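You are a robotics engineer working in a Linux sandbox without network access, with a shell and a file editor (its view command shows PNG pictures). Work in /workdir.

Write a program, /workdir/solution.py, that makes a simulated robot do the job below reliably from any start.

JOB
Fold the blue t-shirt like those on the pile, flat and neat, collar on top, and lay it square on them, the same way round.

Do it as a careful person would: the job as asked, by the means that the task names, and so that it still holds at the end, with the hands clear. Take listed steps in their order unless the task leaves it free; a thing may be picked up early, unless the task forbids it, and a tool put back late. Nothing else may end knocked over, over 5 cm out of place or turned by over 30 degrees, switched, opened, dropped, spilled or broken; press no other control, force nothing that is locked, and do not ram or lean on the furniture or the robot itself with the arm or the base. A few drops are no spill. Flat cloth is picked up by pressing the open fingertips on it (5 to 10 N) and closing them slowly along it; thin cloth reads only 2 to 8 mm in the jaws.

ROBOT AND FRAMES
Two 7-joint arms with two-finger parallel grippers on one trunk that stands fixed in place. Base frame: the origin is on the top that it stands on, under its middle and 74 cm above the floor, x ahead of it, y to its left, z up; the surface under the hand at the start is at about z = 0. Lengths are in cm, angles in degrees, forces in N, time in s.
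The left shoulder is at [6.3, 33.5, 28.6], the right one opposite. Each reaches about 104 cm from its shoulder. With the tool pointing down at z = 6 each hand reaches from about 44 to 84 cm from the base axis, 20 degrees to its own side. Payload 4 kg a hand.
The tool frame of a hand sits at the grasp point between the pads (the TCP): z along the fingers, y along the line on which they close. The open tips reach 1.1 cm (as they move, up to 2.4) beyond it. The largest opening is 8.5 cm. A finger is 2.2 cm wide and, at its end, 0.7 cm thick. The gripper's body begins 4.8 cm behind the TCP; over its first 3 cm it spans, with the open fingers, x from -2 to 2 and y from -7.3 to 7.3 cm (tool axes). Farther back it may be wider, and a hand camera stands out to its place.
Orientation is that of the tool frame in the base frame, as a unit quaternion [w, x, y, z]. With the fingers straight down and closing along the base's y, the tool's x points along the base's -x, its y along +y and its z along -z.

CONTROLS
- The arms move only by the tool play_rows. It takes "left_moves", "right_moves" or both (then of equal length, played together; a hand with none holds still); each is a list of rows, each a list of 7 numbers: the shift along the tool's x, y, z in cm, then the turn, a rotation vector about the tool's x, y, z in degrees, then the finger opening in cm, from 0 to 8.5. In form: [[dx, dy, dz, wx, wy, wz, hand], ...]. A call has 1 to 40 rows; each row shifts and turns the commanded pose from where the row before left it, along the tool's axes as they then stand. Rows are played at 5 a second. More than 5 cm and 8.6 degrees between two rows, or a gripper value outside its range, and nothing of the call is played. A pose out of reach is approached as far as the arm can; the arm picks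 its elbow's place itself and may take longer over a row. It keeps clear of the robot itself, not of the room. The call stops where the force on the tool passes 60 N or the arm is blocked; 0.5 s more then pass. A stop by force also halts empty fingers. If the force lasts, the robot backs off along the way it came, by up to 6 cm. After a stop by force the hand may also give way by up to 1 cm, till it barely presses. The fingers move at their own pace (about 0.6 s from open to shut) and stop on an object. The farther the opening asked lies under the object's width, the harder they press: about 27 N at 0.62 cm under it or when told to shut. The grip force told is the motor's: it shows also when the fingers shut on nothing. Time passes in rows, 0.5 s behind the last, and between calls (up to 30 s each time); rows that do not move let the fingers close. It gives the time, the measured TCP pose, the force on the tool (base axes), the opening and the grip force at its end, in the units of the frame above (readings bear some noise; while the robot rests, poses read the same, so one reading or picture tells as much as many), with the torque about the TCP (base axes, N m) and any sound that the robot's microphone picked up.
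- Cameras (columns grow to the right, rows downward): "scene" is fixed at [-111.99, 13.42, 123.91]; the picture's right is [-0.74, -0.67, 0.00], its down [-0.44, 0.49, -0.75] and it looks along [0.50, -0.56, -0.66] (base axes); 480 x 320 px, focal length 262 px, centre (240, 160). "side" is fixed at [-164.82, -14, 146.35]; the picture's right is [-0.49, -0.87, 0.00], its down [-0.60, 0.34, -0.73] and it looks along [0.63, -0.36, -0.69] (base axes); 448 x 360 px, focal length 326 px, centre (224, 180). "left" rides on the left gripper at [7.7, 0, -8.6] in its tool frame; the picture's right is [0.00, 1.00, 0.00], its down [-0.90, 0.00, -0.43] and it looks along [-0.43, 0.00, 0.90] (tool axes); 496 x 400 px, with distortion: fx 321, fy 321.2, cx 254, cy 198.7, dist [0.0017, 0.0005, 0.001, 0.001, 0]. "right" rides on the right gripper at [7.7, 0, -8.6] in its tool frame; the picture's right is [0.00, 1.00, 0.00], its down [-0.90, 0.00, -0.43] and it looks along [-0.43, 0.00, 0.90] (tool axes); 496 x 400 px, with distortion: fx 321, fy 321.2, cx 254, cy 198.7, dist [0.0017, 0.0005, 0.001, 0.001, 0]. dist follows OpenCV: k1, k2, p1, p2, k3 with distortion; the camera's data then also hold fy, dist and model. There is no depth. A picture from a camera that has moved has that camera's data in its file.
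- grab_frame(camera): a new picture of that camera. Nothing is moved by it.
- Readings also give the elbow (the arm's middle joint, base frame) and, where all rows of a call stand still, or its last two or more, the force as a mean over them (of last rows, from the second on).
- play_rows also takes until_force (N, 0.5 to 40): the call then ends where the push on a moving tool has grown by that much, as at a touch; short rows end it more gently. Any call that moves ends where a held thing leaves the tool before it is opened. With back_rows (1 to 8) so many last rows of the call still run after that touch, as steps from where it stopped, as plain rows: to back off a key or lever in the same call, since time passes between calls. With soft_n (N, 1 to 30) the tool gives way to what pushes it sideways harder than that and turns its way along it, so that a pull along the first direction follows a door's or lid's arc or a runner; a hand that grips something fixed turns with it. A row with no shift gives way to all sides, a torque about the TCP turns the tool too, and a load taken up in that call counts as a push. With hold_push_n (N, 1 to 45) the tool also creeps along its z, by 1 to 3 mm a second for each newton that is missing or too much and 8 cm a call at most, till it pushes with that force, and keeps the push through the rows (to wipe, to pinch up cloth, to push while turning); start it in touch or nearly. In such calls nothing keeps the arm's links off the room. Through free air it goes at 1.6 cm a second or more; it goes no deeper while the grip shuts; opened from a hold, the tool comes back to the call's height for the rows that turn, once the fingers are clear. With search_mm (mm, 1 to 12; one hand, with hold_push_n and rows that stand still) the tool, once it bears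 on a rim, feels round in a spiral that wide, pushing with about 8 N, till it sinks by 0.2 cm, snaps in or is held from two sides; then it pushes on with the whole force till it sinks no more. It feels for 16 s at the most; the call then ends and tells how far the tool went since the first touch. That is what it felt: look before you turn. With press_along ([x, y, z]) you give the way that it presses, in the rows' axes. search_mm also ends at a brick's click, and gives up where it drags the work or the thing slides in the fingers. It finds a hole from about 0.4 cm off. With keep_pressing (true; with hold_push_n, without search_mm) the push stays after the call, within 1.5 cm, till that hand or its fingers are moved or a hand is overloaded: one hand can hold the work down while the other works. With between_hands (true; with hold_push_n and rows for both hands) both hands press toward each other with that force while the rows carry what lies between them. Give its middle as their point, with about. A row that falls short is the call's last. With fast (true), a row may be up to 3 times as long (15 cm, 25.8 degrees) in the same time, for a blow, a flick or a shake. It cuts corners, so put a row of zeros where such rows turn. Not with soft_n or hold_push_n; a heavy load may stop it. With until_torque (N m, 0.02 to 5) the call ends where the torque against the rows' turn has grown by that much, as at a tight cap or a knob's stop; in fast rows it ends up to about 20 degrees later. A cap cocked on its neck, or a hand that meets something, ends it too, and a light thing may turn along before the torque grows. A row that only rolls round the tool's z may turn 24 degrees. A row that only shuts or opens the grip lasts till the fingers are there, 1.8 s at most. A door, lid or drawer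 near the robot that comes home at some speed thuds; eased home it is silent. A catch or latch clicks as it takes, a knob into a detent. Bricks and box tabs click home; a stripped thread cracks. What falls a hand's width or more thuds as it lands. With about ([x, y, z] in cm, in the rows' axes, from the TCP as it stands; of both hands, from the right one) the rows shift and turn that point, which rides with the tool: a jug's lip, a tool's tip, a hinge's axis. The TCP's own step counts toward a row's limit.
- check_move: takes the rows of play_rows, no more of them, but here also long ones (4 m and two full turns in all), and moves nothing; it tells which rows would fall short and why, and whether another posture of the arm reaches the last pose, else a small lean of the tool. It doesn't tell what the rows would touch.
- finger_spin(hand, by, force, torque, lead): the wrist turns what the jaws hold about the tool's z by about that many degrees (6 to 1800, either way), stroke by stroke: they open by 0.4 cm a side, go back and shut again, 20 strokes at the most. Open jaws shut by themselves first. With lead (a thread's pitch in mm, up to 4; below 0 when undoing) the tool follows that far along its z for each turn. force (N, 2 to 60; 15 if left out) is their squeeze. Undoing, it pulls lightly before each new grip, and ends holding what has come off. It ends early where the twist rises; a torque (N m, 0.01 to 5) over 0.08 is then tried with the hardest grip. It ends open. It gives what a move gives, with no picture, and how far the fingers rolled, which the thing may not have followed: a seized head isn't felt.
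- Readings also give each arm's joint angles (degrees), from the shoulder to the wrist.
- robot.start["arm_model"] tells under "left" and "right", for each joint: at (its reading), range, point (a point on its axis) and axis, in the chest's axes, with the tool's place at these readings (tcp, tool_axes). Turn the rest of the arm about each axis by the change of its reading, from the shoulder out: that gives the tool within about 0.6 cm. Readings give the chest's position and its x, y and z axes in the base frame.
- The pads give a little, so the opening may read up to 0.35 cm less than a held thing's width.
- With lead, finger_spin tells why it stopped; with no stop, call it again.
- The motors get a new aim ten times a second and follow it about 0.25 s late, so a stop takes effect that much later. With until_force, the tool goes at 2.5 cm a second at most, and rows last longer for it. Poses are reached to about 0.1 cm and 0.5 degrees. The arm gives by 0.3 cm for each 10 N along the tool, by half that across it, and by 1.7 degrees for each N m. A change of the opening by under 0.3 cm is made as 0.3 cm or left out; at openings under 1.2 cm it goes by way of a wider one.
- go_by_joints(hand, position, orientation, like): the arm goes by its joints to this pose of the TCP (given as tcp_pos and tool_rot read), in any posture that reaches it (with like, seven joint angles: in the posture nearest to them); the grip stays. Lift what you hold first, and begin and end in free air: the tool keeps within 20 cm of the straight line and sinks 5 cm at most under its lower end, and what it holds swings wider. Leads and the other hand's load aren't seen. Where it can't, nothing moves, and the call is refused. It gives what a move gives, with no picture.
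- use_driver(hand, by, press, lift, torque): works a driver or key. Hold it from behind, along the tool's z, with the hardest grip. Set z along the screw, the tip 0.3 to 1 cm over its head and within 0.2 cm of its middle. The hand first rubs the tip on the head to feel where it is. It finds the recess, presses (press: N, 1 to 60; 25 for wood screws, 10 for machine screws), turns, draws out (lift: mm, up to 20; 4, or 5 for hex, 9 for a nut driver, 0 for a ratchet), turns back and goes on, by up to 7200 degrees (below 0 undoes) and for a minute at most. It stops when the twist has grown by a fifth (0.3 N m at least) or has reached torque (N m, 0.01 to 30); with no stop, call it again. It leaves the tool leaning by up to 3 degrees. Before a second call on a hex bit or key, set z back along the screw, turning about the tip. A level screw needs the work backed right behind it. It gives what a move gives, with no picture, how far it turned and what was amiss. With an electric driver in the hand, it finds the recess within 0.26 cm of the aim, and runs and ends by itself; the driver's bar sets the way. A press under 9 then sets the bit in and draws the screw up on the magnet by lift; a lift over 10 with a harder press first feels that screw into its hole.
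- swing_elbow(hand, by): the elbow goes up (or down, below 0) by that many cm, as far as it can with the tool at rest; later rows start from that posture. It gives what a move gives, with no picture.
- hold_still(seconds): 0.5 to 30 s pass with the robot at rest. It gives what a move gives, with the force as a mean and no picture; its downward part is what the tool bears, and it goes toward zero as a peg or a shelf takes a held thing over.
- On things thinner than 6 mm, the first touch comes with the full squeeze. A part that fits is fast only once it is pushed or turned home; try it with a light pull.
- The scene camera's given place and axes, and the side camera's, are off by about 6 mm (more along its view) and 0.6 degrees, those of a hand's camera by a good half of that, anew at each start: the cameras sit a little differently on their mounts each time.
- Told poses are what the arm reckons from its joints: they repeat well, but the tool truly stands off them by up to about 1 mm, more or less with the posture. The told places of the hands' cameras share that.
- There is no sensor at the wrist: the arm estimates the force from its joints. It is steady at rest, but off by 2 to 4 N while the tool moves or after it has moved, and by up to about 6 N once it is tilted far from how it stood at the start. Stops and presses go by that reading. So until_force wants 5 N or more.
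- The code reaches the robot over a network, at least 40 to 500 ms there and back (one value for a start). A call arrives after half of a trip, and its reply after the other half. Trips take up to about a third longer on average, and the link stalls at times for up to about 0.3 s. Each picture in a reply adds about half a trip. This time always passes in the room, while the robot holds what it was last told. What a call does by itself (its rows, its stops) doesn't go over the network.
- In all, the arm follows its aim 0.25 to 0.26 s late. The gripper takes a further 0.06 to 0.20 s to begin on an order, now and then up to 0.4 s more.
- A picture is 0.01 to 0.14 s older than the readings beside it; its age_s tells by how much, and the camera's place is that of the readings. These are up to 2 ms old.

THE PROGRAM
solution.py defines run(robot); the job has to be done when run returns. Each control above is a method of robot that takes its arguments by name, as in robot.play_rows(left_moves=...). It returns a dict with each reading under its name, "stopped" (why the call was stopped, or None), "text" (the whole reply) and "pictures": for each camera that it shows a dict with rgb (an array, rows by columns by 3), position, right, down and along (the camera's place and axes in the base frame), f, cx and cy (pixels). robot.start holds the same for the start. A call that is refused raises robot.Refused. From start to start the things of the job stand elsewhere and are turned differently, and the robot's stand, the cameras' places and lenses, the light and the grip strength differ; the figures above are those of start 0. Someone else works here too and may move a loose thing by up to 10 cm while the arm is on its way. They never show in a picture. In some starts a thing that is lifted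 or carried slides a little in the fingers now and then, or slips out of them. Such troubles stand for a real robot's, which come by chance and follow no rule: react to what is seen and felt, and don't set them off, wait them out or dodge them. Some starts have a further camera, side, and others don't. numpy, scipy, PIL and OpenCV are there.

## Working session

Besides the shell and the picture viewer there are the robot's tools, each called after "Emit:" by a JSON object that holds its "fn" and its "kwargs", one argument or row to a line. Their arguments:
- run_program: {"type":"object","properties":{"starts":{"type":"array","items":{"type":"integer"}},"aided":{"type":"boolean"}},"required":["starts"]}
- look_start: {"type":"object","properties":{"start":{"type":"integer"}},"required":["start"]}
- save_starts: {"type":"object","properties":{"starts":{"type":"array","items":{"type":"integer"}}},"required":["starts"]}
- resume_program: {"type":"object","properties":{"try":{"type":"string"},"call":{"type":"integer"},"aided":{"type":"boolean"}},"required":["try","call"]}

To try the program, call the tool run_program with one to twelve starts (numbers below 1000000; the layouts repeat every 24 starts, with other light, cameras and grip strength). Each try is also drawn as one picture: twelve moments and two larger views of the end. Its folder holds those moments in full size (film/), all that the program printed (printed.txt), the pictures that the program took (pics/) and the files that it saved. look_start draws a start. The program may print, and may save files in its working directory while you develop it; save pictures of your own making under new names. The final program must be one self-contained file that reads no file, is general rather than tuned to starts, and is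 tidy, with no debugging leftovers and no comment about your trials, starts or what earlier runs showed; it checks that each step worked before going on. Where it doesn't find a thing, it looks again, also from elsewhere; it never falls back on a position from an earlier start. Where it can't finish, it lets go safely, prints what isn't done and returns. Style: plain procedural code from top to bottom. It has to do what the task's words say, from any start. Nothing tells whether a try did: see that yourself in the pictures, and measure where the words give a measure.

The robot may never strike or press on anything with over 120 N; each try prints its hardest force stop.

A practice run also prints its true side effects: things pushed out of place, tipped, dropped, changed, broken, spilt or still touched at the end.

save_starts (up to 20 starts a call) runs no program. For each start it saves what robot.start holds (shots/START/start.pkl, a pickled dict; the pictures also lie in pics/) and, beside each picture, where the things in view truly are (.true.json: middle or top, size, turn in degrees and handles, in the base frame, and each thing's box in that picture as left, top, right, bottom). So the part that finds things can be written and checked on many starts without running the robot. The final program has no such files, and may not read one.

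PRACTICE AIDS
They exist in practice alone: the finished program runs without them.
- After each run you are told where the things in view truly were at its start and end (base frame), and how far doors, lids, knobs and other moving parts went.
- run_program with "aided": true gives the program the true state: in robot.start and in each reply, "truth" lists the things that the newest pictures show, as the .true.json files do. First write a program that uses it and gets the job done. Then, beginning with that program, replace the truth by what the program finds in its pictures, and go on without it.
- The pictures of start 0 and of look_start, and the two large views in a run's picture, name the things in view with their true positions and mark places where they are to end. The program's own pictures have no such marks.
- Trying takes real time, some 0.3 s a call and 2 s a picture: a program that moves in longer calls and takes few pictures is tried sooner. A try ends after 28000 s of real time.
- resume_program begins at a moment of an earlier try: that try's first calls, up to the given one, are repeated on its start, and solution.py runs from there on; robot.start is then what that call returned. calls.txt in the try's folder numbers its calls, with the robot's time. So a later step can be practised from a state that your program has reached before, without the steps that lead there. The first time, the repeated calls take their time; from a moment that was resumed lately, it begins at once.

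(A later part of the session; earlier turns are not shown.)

View /workdir/v/a.png

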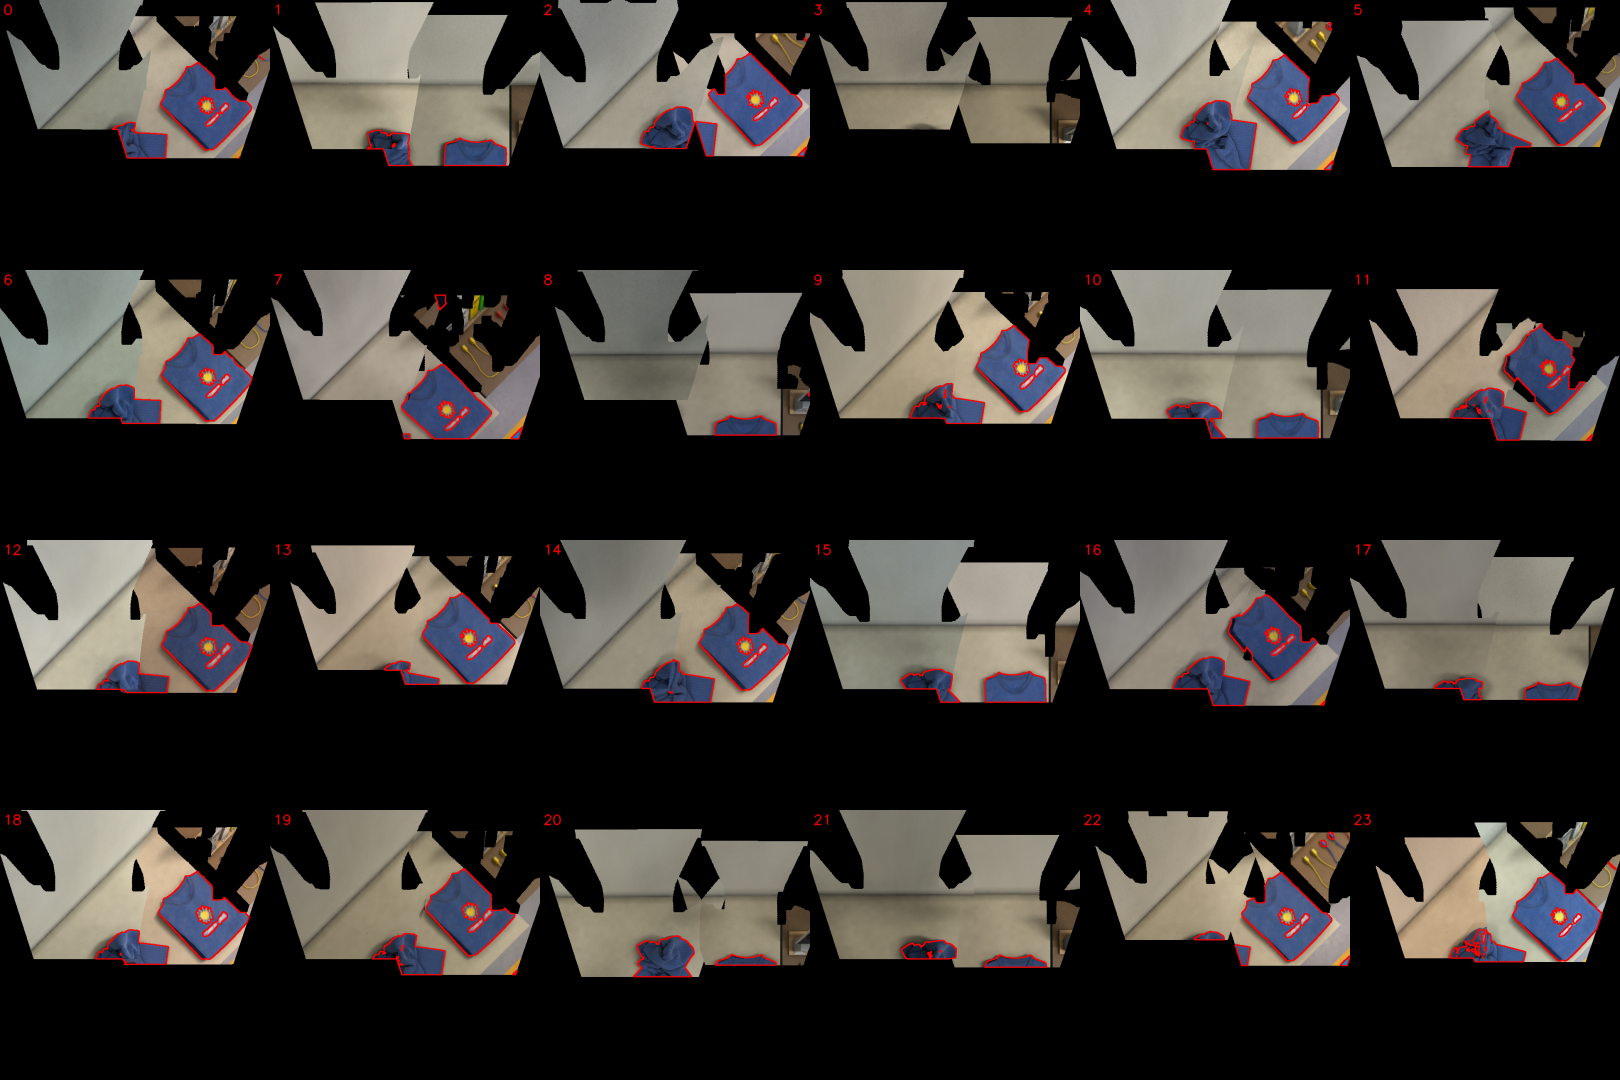

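```bash
cd /workdir && ls && cat core.py
```

```text
core.py
dbg.py
e1.py
e2.py
e3.py
e4.py
e5.py
e6.py
e7.py
e8.py
e9.py
fake.py
fk.py
hmap.py
lay.py
layouts.pkl
lib0.py
mk.sh
mont.py
motion.py
motion_old.py
orth.py
pics
runs
shots
show.py
solution.py
start0
t1.py
t2.py
util.py
v
walltest.py
xl.py
"""Fold the crumpled blue t-shirt and lay it on the pile of folded ones."""
import cv2
import numpy as np
from scipy.spatial.distance import cdist
from scipy.spatial.transform import Rotation

HANDS = ("left", "right")
SHOULDER = {"left": np.array([6.0, 33.0, 28.6]), "right": np.array([6.0, -33.0, 28.6])}
UPPER_ARM, FOREARM, HAND_LENGTH = 42.1, 31.4, 31.0
CAMERA_IN_TOOL = np.array([7.7, 0.0, -8.6])
SIGHT_IN_TOOL = np.array([-0.25, 0.0, 0.97])    # the middle of what the fingers leave of the picture
TIP = 2.35          # shut fingertips beyond the TCP
UP = np.array([0.0, 0.0, 1.0])
COLUMN = np.outer([-24, -16, -8, 0], UP)        # an arm's foot, from its shoulder
GIRTH = np.r_[np.full(14, 8.0), 7.0, 4.5]       # room kept around the points of an arm
CHANGE = np.array([0.12, 0.12, 0.12, 0.06, 0.06, 0.04])     # weights of a change of pose
SAFE_HEIGHT = 20.0
PX = 5.0            # pixels per cm in top views

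state = {}


class Trouble(Exception):
    """A step did not work."""


def unit(v):
    v = np.asarray(v, float)
    return v / max(np.linalg.norm(v), 1e-9)


def units(rows):
    return rows / np.maximum(np.linalg.norm(rows, axis=-1, keepdims=True), 1e-9)


def heading(v):
    return np.degrees(np.arctan2(v[1], v[0]))


def direction(degrees):
    return np.array([np.cos(np.radians(degrees)), np.sin(np.radians(degrees))])


def left_of(v):
    return np.array([-v[1], v[0]])


def wrap(degrees):
    return (degrees + 180.0) % 360.0 - 180.0


# ---------------------------------------------------------------- seeing

def project(cam, points):
    d = np.asarray(points, float) - np.asarray(cam["position"])
    depth = d @ np.asarray(cam["along"])
    safe = np.maximum(depth, 1e-3)
    x, y = d @ np.asarray(cam["right"]) / safe, d @ np.asarray(cam["down"]) / safe
    if cam.get("dist") is not None:
        k1, k2, p1, p2, k3 = cam["dist"]
        r = np.minimum(x * x + y * y, 2.0)
        g = 1 + k1 * r + k2 * r * r + k3 * r ** 3
        x, y = (x * g + 2 * p1 * x * y + p2 * (r + 2 * x * x),
                y * g + p1 * (r + 2 * y * y) + 2 * p2 * x * y)
    uv = np.stack([cam["cx"] + cam["f"] * x, cam["cy"] + cam.get("fy", cam["f"]) * y], -1)
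    uv[depth < 1] = -1000
    return uv


def to_plane(cam, u, v, z):
    rays = (np.outer((u - cam["cx"]) / cam["f"], cam["right"])
            + np.outer((v - cam["cy"]) / cam.get("fy", cam["f"]), cam["down"]) + cam["along"])
    reach = (z - cam["position"][2]) / np.minimum(rays[:, 2:], -1e-3)
    return (np.asarray(cam["position"]) + rays * reach)[:, :2]


def colours(rgb):
    """Masks of the blue cloth and of the yellow print."""
    r, g, b = cv2.split(cv2.GaussianBlur(rgb.astype(np.float32), (0, 0), 0.8))
    blue = (b - r > 0.16 * (b + r) + 3) & (b > g * 1.12)
    yellow = (r - b > 0.3 * (r + b)) & (g > 0.7 * r) & (r > 90)
    return blue, yellow


def clear_of_fingers(cam):
    """Mask of the part of a picture that the hand's own fingers leave free."""
    height, width = cam["rgb"].shape[:2]
    free = np.ones((height, width), np.uint8)
    free[:2] = free[-2:] = 0
    free[:, :2] = free[:, -2:] = 0
    if cam.get("dist") is not None:
        dark = cv2.GaussianBlur(cam["rgb"], (0, 0), 1.5).astype(int)
        dark = (dark.max(2) < 75) & (dark[..., 2] - dark[..., 0] < 10)
        dark[:int(cam["cy"])] = False
        count, labels, stats, _ = cv2.connectedComponentsWithStats(
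            cv2.morphologyEx(dark.astype(np.uint8), cv2.MORPH_CLOSE, np.ones((9, 9), np.uint8)))
        for i in range(1, count):
            if stats[i, cv2.CC_STAT_TOP] + stats[i, cv2.CC_STAT_HEIGHT] > height - 5:
                free[cv2.dilate((labels == i).astype(np.uint8), np.ones((21, 21), np.uint8)) > 0] = 0
    return free


def top_view(cams, middle, half, z):
    """The plane at height z as seen from above; rows run along the base's x, columns along its y."""
    steps = (np.arange(int(2 * half * PX)) + 0.5) / PX - half
    x, y = np.meshgrid(middle[0] + steps, middle[1] + steps, indexing="ij")
    points = np.stack([x, y, np.full_like(x, z)], -1)
    rgb, best = np.zeros(x.shape + (3,), np.uint8), np.zeros(x.shape)
    for cam in cams:
        uv = project(cam, points).astype(np.float32)
        free = cv2.remap(clear_of_fingers(cam), uv[..., 0], uv[..., 1], cv2.INTER_NEAREST)
        steep = free * (cam["position"][2] - z) / np.linalg.norm(points - cam["position"], axis=-1)
        take = steep > best
        rgb[take] = cv2.remap(cam["rgb"], uv[..., 0], uv[..., 1], cv2.INTER_LINEAR)[take]
        best = np.maximum(best, steep)
    blue, yellow = colours(rgb)
    seen = best > 0
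    return {"rgb": rgb, "seen": seen, "blue": blue & seen, "yellow": yellow & seen,
            "xy": points[..., :2], "origin": points[0, 0, :2]}


def at(view, layer, xy):
    index = np.rint((np.asarray(xy) - view["origin"]) * PX).astype(int)
    index = np.clip(index, 0, layer.shape[0] - 1)
    return layer[index[..., 0], index[..., 1]]


def disc(radius):
    size = 2 * int(round(radius * PX)) + 1
    return cv2.getStructuringElement(cv2.MORPH_ELLIPSE, (size, size))


def blobs(mask, least_area):
    """Filled connected pieces of a mask, the largest first."""
    contours, _ = cv2.findContours(mask.astype(np.uint8), cv2.RETR_EXTERNAL, cv2.CHAIN_APPROX_NONE)
    found = []
    for contour in sorted(contours, key=cv2.contourArea, reverse=True):
        if cv2.contourArea(contour) >= least_area * PX * PX:
            found.append(cv2.drawContours(np.zeros(mask.shape, np.uint8), [contour], -1, 1, -1) > 0)
    return found


def outline(view, mask, spacing=0.25):
    """A blob's rim as evenly spaced points, counter-clockwise, and which of them are truly its rim."""
    contours, _ = cv2.findContours(mask.astype(np.uint8), cv2.RETR_EXTERNAL, cv2.CHAIN_APPROX_NONE)
    rim = max(contours, key=cv2.contourArea)[:, 0, ::-1] / PX + view["origin"]
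    rim = (np.roll(rim, 1, 0) + rim + np.roll(rim, -1, 0)) / 3
    if np.sum(rim[:, 0] * np.roll(rim[:, 1], -1) - rim[:, 1] * np.roll(rim[:, 0], -1)) < 0:
        rim = rim[::-1]
    closed = np.vstack([rim, rim[:1]])
    length = np.r_[0, np.cumsum(np.linalg.norm(np.diff(closed, axis=0), axis=1))]
    marks = np.arange(0, length[-1], spacing)
    rim = np.c_[np.interp(marks, length, closed[:, 0]), np.interp(marks, length, closed[:, 1])]
    inner = cv2.erode(view["seen"].astype(np.uint8), disc(0.6), borderValue=0)
    return rim, at(view, inner, rim) > 0


def fit_line(points):
    middle = points.mean(0)
    _, spread, axes = np.linalg.svd(points - middle, full_matrices=False)
    along = axes[0] * np.sign(axes[0] @ (points[-1] - points[0]) + 1e-9)
    return middle, along, spread[1] / np.sqrt(len(points))


def square_corners(rim, real, arm=7.0, slack=16.0, rough=0.16):
    """Convex corners of about a right angle with two straight edges."""
    n, k = len(rim), int(arm / 0.25)
    back, ahead = np.roll(rim, k, 0) - rim, np.roll(rim, -k, 0) - rim
    angle = np.degrees(np.arctan2(ahead[:, 0] * back[:, 1] - ahead[:, 1] * back[:, 0],
                                  (ahead * back).sum(1))) % 360
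    found = []
    for i in np.nonzero(angle < 125)[0]:
        near = np.arange(i - k, i + k + 1) % n
        if angle[i] > angle[near[k // 2:-(k // 2)]].min() or not real[near].all():
            continue
        p, a, rough_a = fit_line(rim[near[k - 3::-1]])
        q, b, rough_b = fit_line(rim[near[k + 3:]])
        spread = np.degrees(np.arccos(np.clip(a @ b, -1, 1)))
        if abs(spread - 90) < slack and max(rough_a, rough_b) < rough:
            tip = p + a * np.linalg.solve(np.c_[a, -b], q - p)[0]
            found.append({"tip": tip, "back": a, "ahead": b, "index": i,
                          "flaw": abs(spread - 90) / slack + (rough_a + rough_b) / rough})
    return found


def find_wall(cams):
    """The wall's foot: a thin dark line with plain, light surfaces on both sides."""
    points, weights = [], []
    for cam in cams:
        rgb = cv2.GaussianBlur(cam["rgb"].astype(np.float32), (0, 0), 1.2)
        grey = rgb.mean(2)
        closed = cv2.morphologyEx(grey, cv2.MORPH_CLOSE, np.ones((15, 15), np.uint8))
        plain = ((rgb.max(2) - rgb.min(2) < 0.36 * rgb.max(2)) & (closed > 0.6 * np.median(grey))
                 & (rgb[..., 2] < 1.1 * rgb[..., 0]))
        plain = cv2.erode(plain.astype(np.uint8) & clear_of_fingers(cam), np.ones((21, 21), np.uint8))
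        depth = 1 - grey / np.maximum(closed, 1)
        v, u = np.nonzero((depth > 0.06) & (plain > 0))
        points.append(to_plane(cam, u, v, 0.0))
        weights.append(np.minimum(depth[v, u], 0.25))
    points, weights = np.vstack(points), np.concatenate(weights)
    best = (0.0, 0.0, 0.0)
    for angle in np.arange(-90, 90, 0.5):
        votes, edges = np.histogram(points @ direction(angle), np.arange(20, 110, 0.25), weights=weights)
        votes = np.convolve(votes, np.ones(3), "same")
        if votes.max() > best[0]:
            best = (votes.max(), angle, edges[votes.argmax()] + 0.125)
    return (direction(best[1]), best[2]) if best[0] > 25 else None
```

```bash
cd /workdir && cat motion.py && cat dbg.py && cat xl.py && cat mk.sh
```

```text
# ---------------------------------------------------------------- moving
# A pose is [x, y, z, lean x, lean y, yaw]: the fingers lean from straight down toward
# (lean x, lean y), in degrees, and the yaw is not wrapped, as the wrist has end stops.

def rotation(pose):
    pose = np.asarray(pose, float)
    lean = Rotation.from_rotvec(pose[..., [4, 3, 2]] * [1, -1, 0], degrees=True)
    spin = Rotation.from_rotvec(pose[..., [5, 5, 5]] * [0, 0, 1], degrees=True)
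    return lean * spin * Rotation.from_euler("y", 180, degrees=True)


def other(hand):
    return HANDS[hand == "left"]


def note(reply):
    """Take over the readings of a reply."""
    for hand in HANDS:
        tcp = np.array(reply[hand + "_tcp_pos"], float)
        turn = Rotation.from_quat(np.roll(reply[hand + "_tool_rot"], -1))
        axis = turn.apply([0, 0, 1])
        lean = unit(axis[:2]) * np.degrees(np.arccos(np.clip(-axis[2], -1, 1)))
        yaw = heading((Rotation.from_rotvec([-lean[1], lean[0], 0], degrees=True) * turn).apply([-1, 0, 0]))
        if hand in state["pose"]:
            expected = state["pose"][hand][5]
        else:
            last_joint = reply[hand + "_joint angles"][6] * (1 if hand == "right" else -1)
            expected = heading(tcp - HAND_LENGTH * axis - SHOULDER[hand]) + 180 + last_joint
        state["pose"][hand] = np.r_[tcp, lean, expected + wrap(yaw - expected)]
        state["opening"][hand] = reply[hand + "_opening"]
    state["reply"] = reply
    return reply


def from_wall(xy):
    return state["wall"][1] - np.asarray(xy)[..., :2] @ state["wall"][0]


def arm_joints(hand, poses):
    """Elbow and wrist of an arm that keeps its elbow up, the tool's axes, and the wrist's distance."""
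    axes = rotation(poses).as_matrix()
    wrist = poses[:, :3] - HAND_LENGTH * axes[:, :, 2]
    span = np.linalg.norm(wrist - SHOULDER[hand], axis=1, keepdims=True)
    out = (wrist - SHOULDER[hand]) / span
    up = units(UP - out * out[:, 2:])
    held = np.clip(span, 11, UPPER_ARM + FOREARM - 0.1)
    ahead = (UPPER_ARM ** 2 - FOREARM ** 2 + held ** 2) / (2 * held)
    elbow = SHOULDER[hand] + out * ahead + up * np.sqrt(np.maximum(UPPER_ARM ** 2 - ahead ** 2, 0))
    return elbow, wrist, axes, span[:, 0]


def arm_points(hand, poses):
    """Points along the arm, from the shoulder to the gripper's body, and last the camera."""
    elbow, wrist, axes, _ = arm_joints(hand, poses)
    shoulder, palm = np.broadcast_to(SHOULDER[hand], elbow.shape), poses[:, :3] - 7 * axes[:, :, 2]
    links = ((shoulder, elbow, 6), (elbow, wrist, 5), (wrist, palm, 4))
    points = [a + (b - a) * (i + 1) / n for a, b, n in links for i in range(n)]
    return np.stack(points + [poses[:, :3] + axes @ CAMERA_IN_TOOL], 1)


def wrist_angles(hand, poses):
    """The arm's bearing, how far the wrist bends, and how far it and its last joint are twisted."""
    elbow, wrist, axes, _ = arm_joints(hand, poses)
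    out = wrist - SHOULDER[hand]
    forearm, side = units(wrist - elbow), units(np.cross(UP, out))
    local = np.stack([np.cross(side, forearm), side, forearm], 1) @ axes
    bend = np.degrees(np.arccos(np.clip(local[:, 2, 2], -1, 1)))
    swing = np.degrees(np.arctan2(local[:, 1, 2], local[:, 0, 2]))
    swing = np.where(np.abs(swing) > 110, wrap(swing + 180), swing) * np.minimum(bend / 30, 1)
    twist = np.degrees(np.arctan2(local[:, 0, 1] - local[:, 1, 0], -local[:, 0, 0] - local[:, 1, 1]))
    bearing = np.degrees(np.arctan2(out[:, 1], out[:, 0]))
    rough = 180 + bearing - poses[:, 5]
    twist = rough + wrap(twist - rough)
    return bearing, bend, twist, twist - swing


def strain(hand, poses, beside=None):
    """How near each pose takes the arm to its limits, the wall, the table, the mast and the other arm."""
    def over(x):
        return np.maximum(x, 0) ** 2

    _, wrist, _, span = arm_joints(hand, poses)
    bearing, bend, twist, last_joint = wrist_angles(hand, poses)
    points = arm_points(hand, poses)
    cost = 0.3 * over(span - 68) + 6 * over(span - 72) + 4 * over(28.5 - span) + 0.3 * over(bend - 106)
    cost += over(19 - np.linalg.norm((wrist - SHOULDER[hand])[:, :2], axis=1))
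    cost += 0.2 * over(np.maximum(np.abs(twist), np.abs(last_joint)) - 150) + 0.02 * over(np.abs(bearing) - 120)
    cost += 3 * over(9 - from_wall(points[:, :-1]).min(1)) + 3 * over(6 - from_wall(points[:, -1]))
    cost += 3 * over(np.minimum(poses[:, 2] + 3, 9) - points[:, -1, 2]) + over(12 - wrist[:, 2])
    cost += 2 * over(12.5 - np.linalg.norm(points[..., :2], axis=-1).min(1))
    cost += 2 * over(13 - cdist(points[:, -4:].reshape(-1, 3), SHOULDER[hand] + COLUMN).reshape(len(poses), -1).min(1))
    rival, girth = SHOULDER[other(hand)] + COLUMN, np.full(len(COLUMN), GIRTH[0])
    if beside is not None:
        rival, girth = np.vstack([rival, arm_points(other(hand), beside[None])[0]]), np.r_[girth, GIRTH]
    gaps = (cdist(points.reshape(-1, 3), rival) - girth).min(1).reshape(len(poses), -1) - GIRTH
    return cost + over(-gaps.min(1))


def grid(*ranges):
    return [a.ravel() for a in np.meshgrid(*[np.asarray(r, float) for r in ranges])]


def level_pose(hand, tip, yaws, beside=None):
    """The least strained pose with both fingertips level at a point."""
    yaw, size = grid(yaws, np.arange(-55, 56, 2.5))
    poses = np.c_[np.zeros((len(yaw), 3)), (size * direction(yaw)).T, yaw]
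    poses[:, :3] = tip - tip_of(poses)
    cost = strain(hand, poses, beside) + 0.003 * size ** 2 + 0.0002 * wrist_angles(hand, poses)[2] ** 2
    return poses[cost.argmin()]


def view_pose(hand, xy, height, yaws=None, beside=None):
    """The least strained pose whose camera looks steeply down on a point of the table."""
    yaw, size, slant = grid(np.arange(-120, 420, 15) if yaws is None else yaws,
                            np.arange(-50, 31, 5), np.arange(-15, 16, 7.5))
    poses = np.c_[np.zeros((len(yaw), 3)), (size * direction(yaw) + slant * direction(yaw + 90)).T, yaw]
    sight = rotation(poses).apply(SIGHT_IN_TOOL)
    poses[:, :3] = np.r_[xy, 0] - height * sight - rotation(poses).apply(CAMERA_IN_TOOL)
    cost = strain(hand, poses, beside) + 40 * (1 + sight[:, 2]) + 0.0001 * (yaw - state["pose"][hand][5]) ** 2
    return poses[cost.argmin()]


def moved(pose, shift):
    return pose + np.r_[shift, 0, 0, 0]


def tip_of(pose):
    return pose[..., :3] + TIP * rotation(pose).apply([0, 0, 1])


def smoothest(hand, choices, beside):
    """One pose from each set of (poses, costs), so that strain and change of pose are least."""
    before, total, links = state["pose"][hand][None], np.zeros(1), []
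    for (poses, cost), rival in zip(choices, beside):
        step = cdist(poses * CHANGE, before * CHANGE, "sqeuclidean") + total
        links.append(step.argmin(1))
        total, before = step.min(1) + cost + strain(hand, poses, rival), poses
    index, way = total.argmin(), []
    for (poses, _), link in zip(choices[::-1], links[::-1]):
        way.insert(0, poses[index])
        index = link[index]
    return way


def plan(choices):
    """Ways for one hand or both, clear of each other."""
    count = len(next(iter(choices.values())))
    ways = {hand: [None if hand in choices else state["pose"][hand]] * count for hand in HANDS}
    for hand in ("left", "right", "left") if len(choices) == 2 else choices:
        ways[hand] = smoothest(hand, choices[hand], ways[other(hand)])
    log_plan(ways, choices)
    return {hand: ways[hand] for hand in choices}


def go(goals, gap=None):
    """Take free hands to poses, on an arc about their shoulders."""
    count = 2 + int(max(np.linalg.norm((goal - state["pose"][hand]) * [1, 1, 1, 0.3, 0.3, 0.2])
                        for hand, goal in goals.items()) / 9)
    choices = {}
    for hand, goal in goals.items():
        start, shoulder = state["pose"][hand], SHOULDER[hand][:2]
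        radii = [np.linalg.norm(pose[:2] - shoulder) for pose in (start, goal)]
        bearings = [heading(pose[:2] - shoulder) for pose in (start, goal)]
        farther, higher, lean_x, lean_y = grid([-8, 0, 8], [0, 8], np.arange(-45, 46, 15), np.arange(-45, 46, 15))
        choices[hand] = []
        for share in np.arange(1, count) / count:
            out = direction(np.interp(share, [0, 1], bearings))
            pose = np.r_[shoulder + np.interp(share, [0, 1], radii) * out, (start + share * (goal - start))[2:]]
            pose[2] = max(pose[2], min(SAFE_HEIGHT, start[2] + 9 * count * share, goal[2] + 9 * count * (1 - share)))
            detour = np.c_[np.outer(farther, out), higher, lean_x, lean_y, 0 * higher]
            choices[hand].append((pose + detour, 0.2 * ((detour * CHANGE) ** 2).sum(1)))
        choices[hand].append((goal[None], 0.0))
    travel(plan(choices), None if gap is None else {hand: gap for hand in goals}, 10.0)
    for hand in goals:
        elbow = arm_joints(hand, state["pose"][hand][None])[0][0]
        if np.linalg.norm(elbow - state["reply"][hand + "_elbow"]) > 12:
            note(state["robot"].swing_elbow(hand=hand, by=15))
            log("elbow")


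def steps_through(ways, pace):
    """Cut the hands' ways, given by equally many poses, into poses one row apart."""
    at_now = {hand: state["pose"][hand] for hand in ways}
    steps = {hand: [] for hand in ways}
    for leg in zip(*ways.values()):
        goal = dict(zip(ways, leg))
        changes = [goal[hand] - at_now[hand] for hand in ways]
        count = int(np.ceil(max(max(np.linalg.norm(c[:3]) / pace, np.linalg.norm(c[3:5]) / 9.0,
                                    abs(c[5]) / 15.0, 0.01) for c in changes)))
        for hand, change in zip(ways, changes):
            steps[hand] += [at_now[hand] + change * (i + 1) / count for i in range(count)]
        at_now = goal
    return steps


def play(steps, grips=None, **options):
    """Play poses one row apart; grips holds an opening, or one for each row, for a hand."""
    count = len(next(iter(steps.values())))
    grips = {hand: np.broadcast_to((grips or {}).get(hand, state["grip"][hand]), count) for hand in steps}
    for first in range(0, count, 40):
        moves = {}
        for hand, poses in steps.items():
            rows, before = [], state["pose"][hand]
            for pose, grip in zip(poses[first:first + 40], grips[hand][first:first + 40]):
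                back = rotation(before).inv()
                rows.append([*back.apply(pose[:3] - before[:3]).tolist(),
                             *(back * rotation(pose)).as_rotvec(degrees=True).tolist(), float(grip)])
                before = pose
            moves[hand + "_moves"] = rows
            state["grip"][hand] = rows[-1][6]
            state["pose"][hand] = before
        reply = note(state["robot"].play_rows(**moves, **(options or {"fast": True})))
        log("play")
        if reply["stopped"] and "until_force" not in options:
            raise Trouble("a move was stopped: %s" % reply["stopped"])


def travel(ways, grips=None, pace=5.0):
    play(steps_through(ways, pace), grips)


def picture(hand):
    reply = state["robot"].grab_frame(camera=hand)
    log_truth(reply)
    cam = dict(reply["pictures"][hand])
    cam["position"] = np.asarray(cam["position"], float)
    return cam


def touch_height(pose):
    """Height of the TCP over a surface on which the fingertips rest."""
    lean = np.radians(np.linalg.norm(pose[3:5]))
    return TIP * np.cos(lean) + 1.0 * np.sin(lean)


def pinch(poses, gap=4.0, surface=0.0, drift=None):
    """Come down on the cloth with open fingers and gather it; a hand may drift as it closes."""
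    low = {hand: np.r_[pose[:2], surface + touch_height(pose), pose[3:]] for hand, pose in poses.items()}
    steps = steps_through({hand: [moved(pose, [0, 0, 2.5])] for hand, pose in low.items()}, 5.0)
    coming = len(next(iter(steps.values())))
    heights = [1.0, 0.3, -0.1, -0.12, -0.1, -0.06, -0.02, 0.02, 0.05, 0.07, 0.09]
    shut = np.array([0, 0, 0, 0, 0.2, 0.4, 0.6, 0.8, 1, 1, 1])
    for hand, pose in low.items():
        way = (drift or {}).get(hand, np.zeros(2))
        steps[hand] += [moved(pose, np.r_[way * s, h]) for s, h in zip(shut, heights)]
    play(steps, {hand: gap * (1 - np.r_[np.zeros(coming), shut]) for hand in poses})


def pose_of(position, turn, near_yaw):
    """Poses from rotations, with the yaw nearest to the given one."""
    axis = turn.apply([0, 0, 1])
    size = np.degrees(np.arccos(np.clip(-axis[..., 2:], -1, 1)))
    lean = axis[..., :2] / np.maximum(np.linalg.norm(axis[..., :2], axis=-1, keepdims=True), 1e-9) * size
    upright = Rotation.from_rotvec(lean[..., [1, 0, 0]] * [-1, 1, 0], degrees=True) * turn
    side = upright.apply([-1, 0, 0])
    yaw = near_yaw + wrap(np.degrees(np.arctan2(side[..., 1], side[..., 0])) - near_yaw)
    return np.concatenate([position, lean, yaw[..., None]], -1)


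def hinged(tip, grasp, turn, toward):
    """Poses, with their costs, of a hand that holds a fold; the fold is a hinge for it."""
    hinge, skew, twist = grid(np.arange(-102, 103, 6), np.arange(-30, 31, 10), np.arange(-24, 25, 12))
    turns = (Rotation.from_rotvec(np.outer(turn + twist, UP), degrees=True)
             * Rotation.from_rotvec(np.outer(hinge, np.r_[direction(grasp[5]), 0]), degrees=True)
             * rotation(grasp) * Rotation.from_rotvec(np.outer(skew, [0, 1, 0]), degrees=True))
    wanted = toward @ direction(grasp[5] + turn + 90)
    return (pose_of(tip - TIP * turns.apply([0, 0, 1]), turns, grasp[5] + turn),
            0.001 * (hinge - wanted) ** 2 + 0.02 * skew ** 2 + 0.02 * twist ** 2)


def carry(grasps, stations, pace=4.0):
    """Take a fold held at two places through stations of (left tip, right tip, wanted lean)."""
    before = np.r_[tip_of(state["pose"]["left"]), tip_of(state["pose"]["right"]), 0, 0]
    first = heading(grasps["left"][:2] - grasps["right"][:2])
    choices = {hand: [] for hand in HANDS}
    for station in map(np.concatenate, stations):
        count = int(np.linalg.norm((station - before)[:6].reshape(2, 3), axis=1).max() / (2 * pace)) + 1
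        for left, right, toward in (np.split(s, [3, 6]) for s in np.linspace(before, station, count + 1)[1:]):
            turn = wrap(heading(left - right) - first)
            choices["left"].append(hinged(left, grasps["left"], turn, toward))
            choices["right"].append(hinged(right, grasps["right"], turn, toward))
        before = station
    travel(plan(choices), None, pace)


def let_go(hands=HANDS, gap=3.0, rise=10.0):
    """Open, then draw back along the fingers and up."""
    steps = {}
    for hand in hands:
        pose = state["pose"][hand]
        away = unit(np.array([0, 0, 0.7]) - rotation(pose).apply([0, 0, 1]))
        steps[hand] = [moved(pose, away * rise * share) for share in (0, 0, 0, 0.15, 0.5, 1)]
    play(steps, {hand: gap for hand in hands})




import time
T0 = time.time()
TB = {}
def table(ang, D, pile):
    n = direction(ang); t = left_of(n)
    TB.update(n=n, t=t, D=D, u0=np.array(pile[:2]) @ t, ang=ang); state['wall'] = (n, D)
def T(u, w, z=None):
    p = TB['t'] * (u + TB['u0']) + TB['n'] * (TB['D'] - w)
    return p if z is None else np.r_[p, z]
def UW(p):
    p = np.array(p, float)
    if not TB: return p[:3].round(1).tolist()
    return np.r_[p[:2] @ TB['t'] - TB['u0'], TB['D'] - p[:2] @ TB['n'], p[2:3]].round(1).tolist()
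def log(tag):
    r = state['reply']
    print(f"[{time.time()-T0:.0f}s t={r.get('t')}] {tag}", r['stopped'] or '', *[f"{h[0]}:{UW(r[h+'_tcp_pos'])} {state['pose'][h][3:].round().astype(int).tolist()} Fz{r[h+'_ft_force'][2]} o{r[h+'_opening']}" for h in HANDS], *[f'{k}: {v}' for k, v in r.items() if 'reach' in k or 'sound' in k or 'short' in k or 'clear' in k], flush=True)
    print('      J', *[f"{np.round(r[h+'_joint angles']).astype(int).tolist()} dE{np.linalg.norm(arm_joints(h,state['pose'][h][None])[0][0]-r[h+'_elbow']):.0f} c{strain(h,state['pose'][h][None],state['pose'][other(h)])[0]:.0f}" for h in HANDS])
def log_truth(r):
    for t in r.get('truth', []):
        if t['name'] == 'blue t-shirt':
            s = f"   own {[UW(c) for c in t['own_corners']]} neck {UW(t['neck'])} open {t['lies_open']} top {t['top_z']}"
            if s != state.get('tr'): print(s); state['tr'] = s
def begin(robot):
    state.update(robot=robot, pose={}, opening={}, grip={})
    note(robot.start)
    state['grip'] = {h: (0.0 if state['opening'][h] < 1.5 else min(8.5, state['opening'][h])) for h in HANDS}
def snap(*cams):
    for c in cams:
        try: picture(c)
        except state['robot'].Refused: pass
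def hold(s):
    note(state['robot'].hold_still(seconds=s)); log('hold')

def log_plan(ways, choices):
    for h in choices:
        c = [strain(h, p[None], q)[0] for p, q in zip(ways[h], ways[other(h)])]
        if max(c) > 8 or VERBOSE: print('   plan', h, np.round(c).astype(int).tolist(), 'worst', UW(ways[h][int(np.argmax(c))]), ways[h][int(np.argmax(c))][3:].round())
VERBOSE = False


def grasp_line(pl, pr, gap=4.0):
    along = heading(pl - pr); g = {}
    for h, p in (('left', pl), ('right', pr)):
        g[h] = level_pose(h, np.r_[p, 0], along + np.arange(-360, 541, 180), g.get('left'))
    go({h: moved(g[h], [0, 0, 10]) for h in HANDS}, gap)
    pinch(g, gap)
    return g

def overview(u=40, w=22, yaws=None):
    pr = view_pose('right', T(u, w), 55, yaws)
    pl = np.r_[T(66, 20, 38), 0, 0, state['pose']['left'][5]]
    go({'left': pl, 'right': pr}, 8.5)
    snap('right', 'scene', 'side')
NONE = np.zeros(2)

def stereo(u, w, z=0, yaw=225):
    for du, dw in ((-10, 0), (-3, 4), (3, -3), (10, 1)):
        p = view_pose('right', T(u, w + 3), 44 + z, [yaw])
        p[:2] += T(du, dw) - T(0, 0)
        travel({'right': [p]}, {'right': 8.5}, 9); picture('right')

def press(u, w, surface=0, yaw=225, h=0.6):
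    p = np.r_[T(u, w, surface + TIP + h), 0, 0, yaw]
    travel({'right': [moved(p, [0, 0, 8]), moved(p, [0, 0, 2]), p]}, None, 5)
    travel({'right': [moved(p, [0, 0, 8])]}, None, 5)
#!/bin/bash
cat core.py motion.py dbg.py "$@" > solution.py && python3 -c "import ast;ast.parse(open('solution.py').read())"
```

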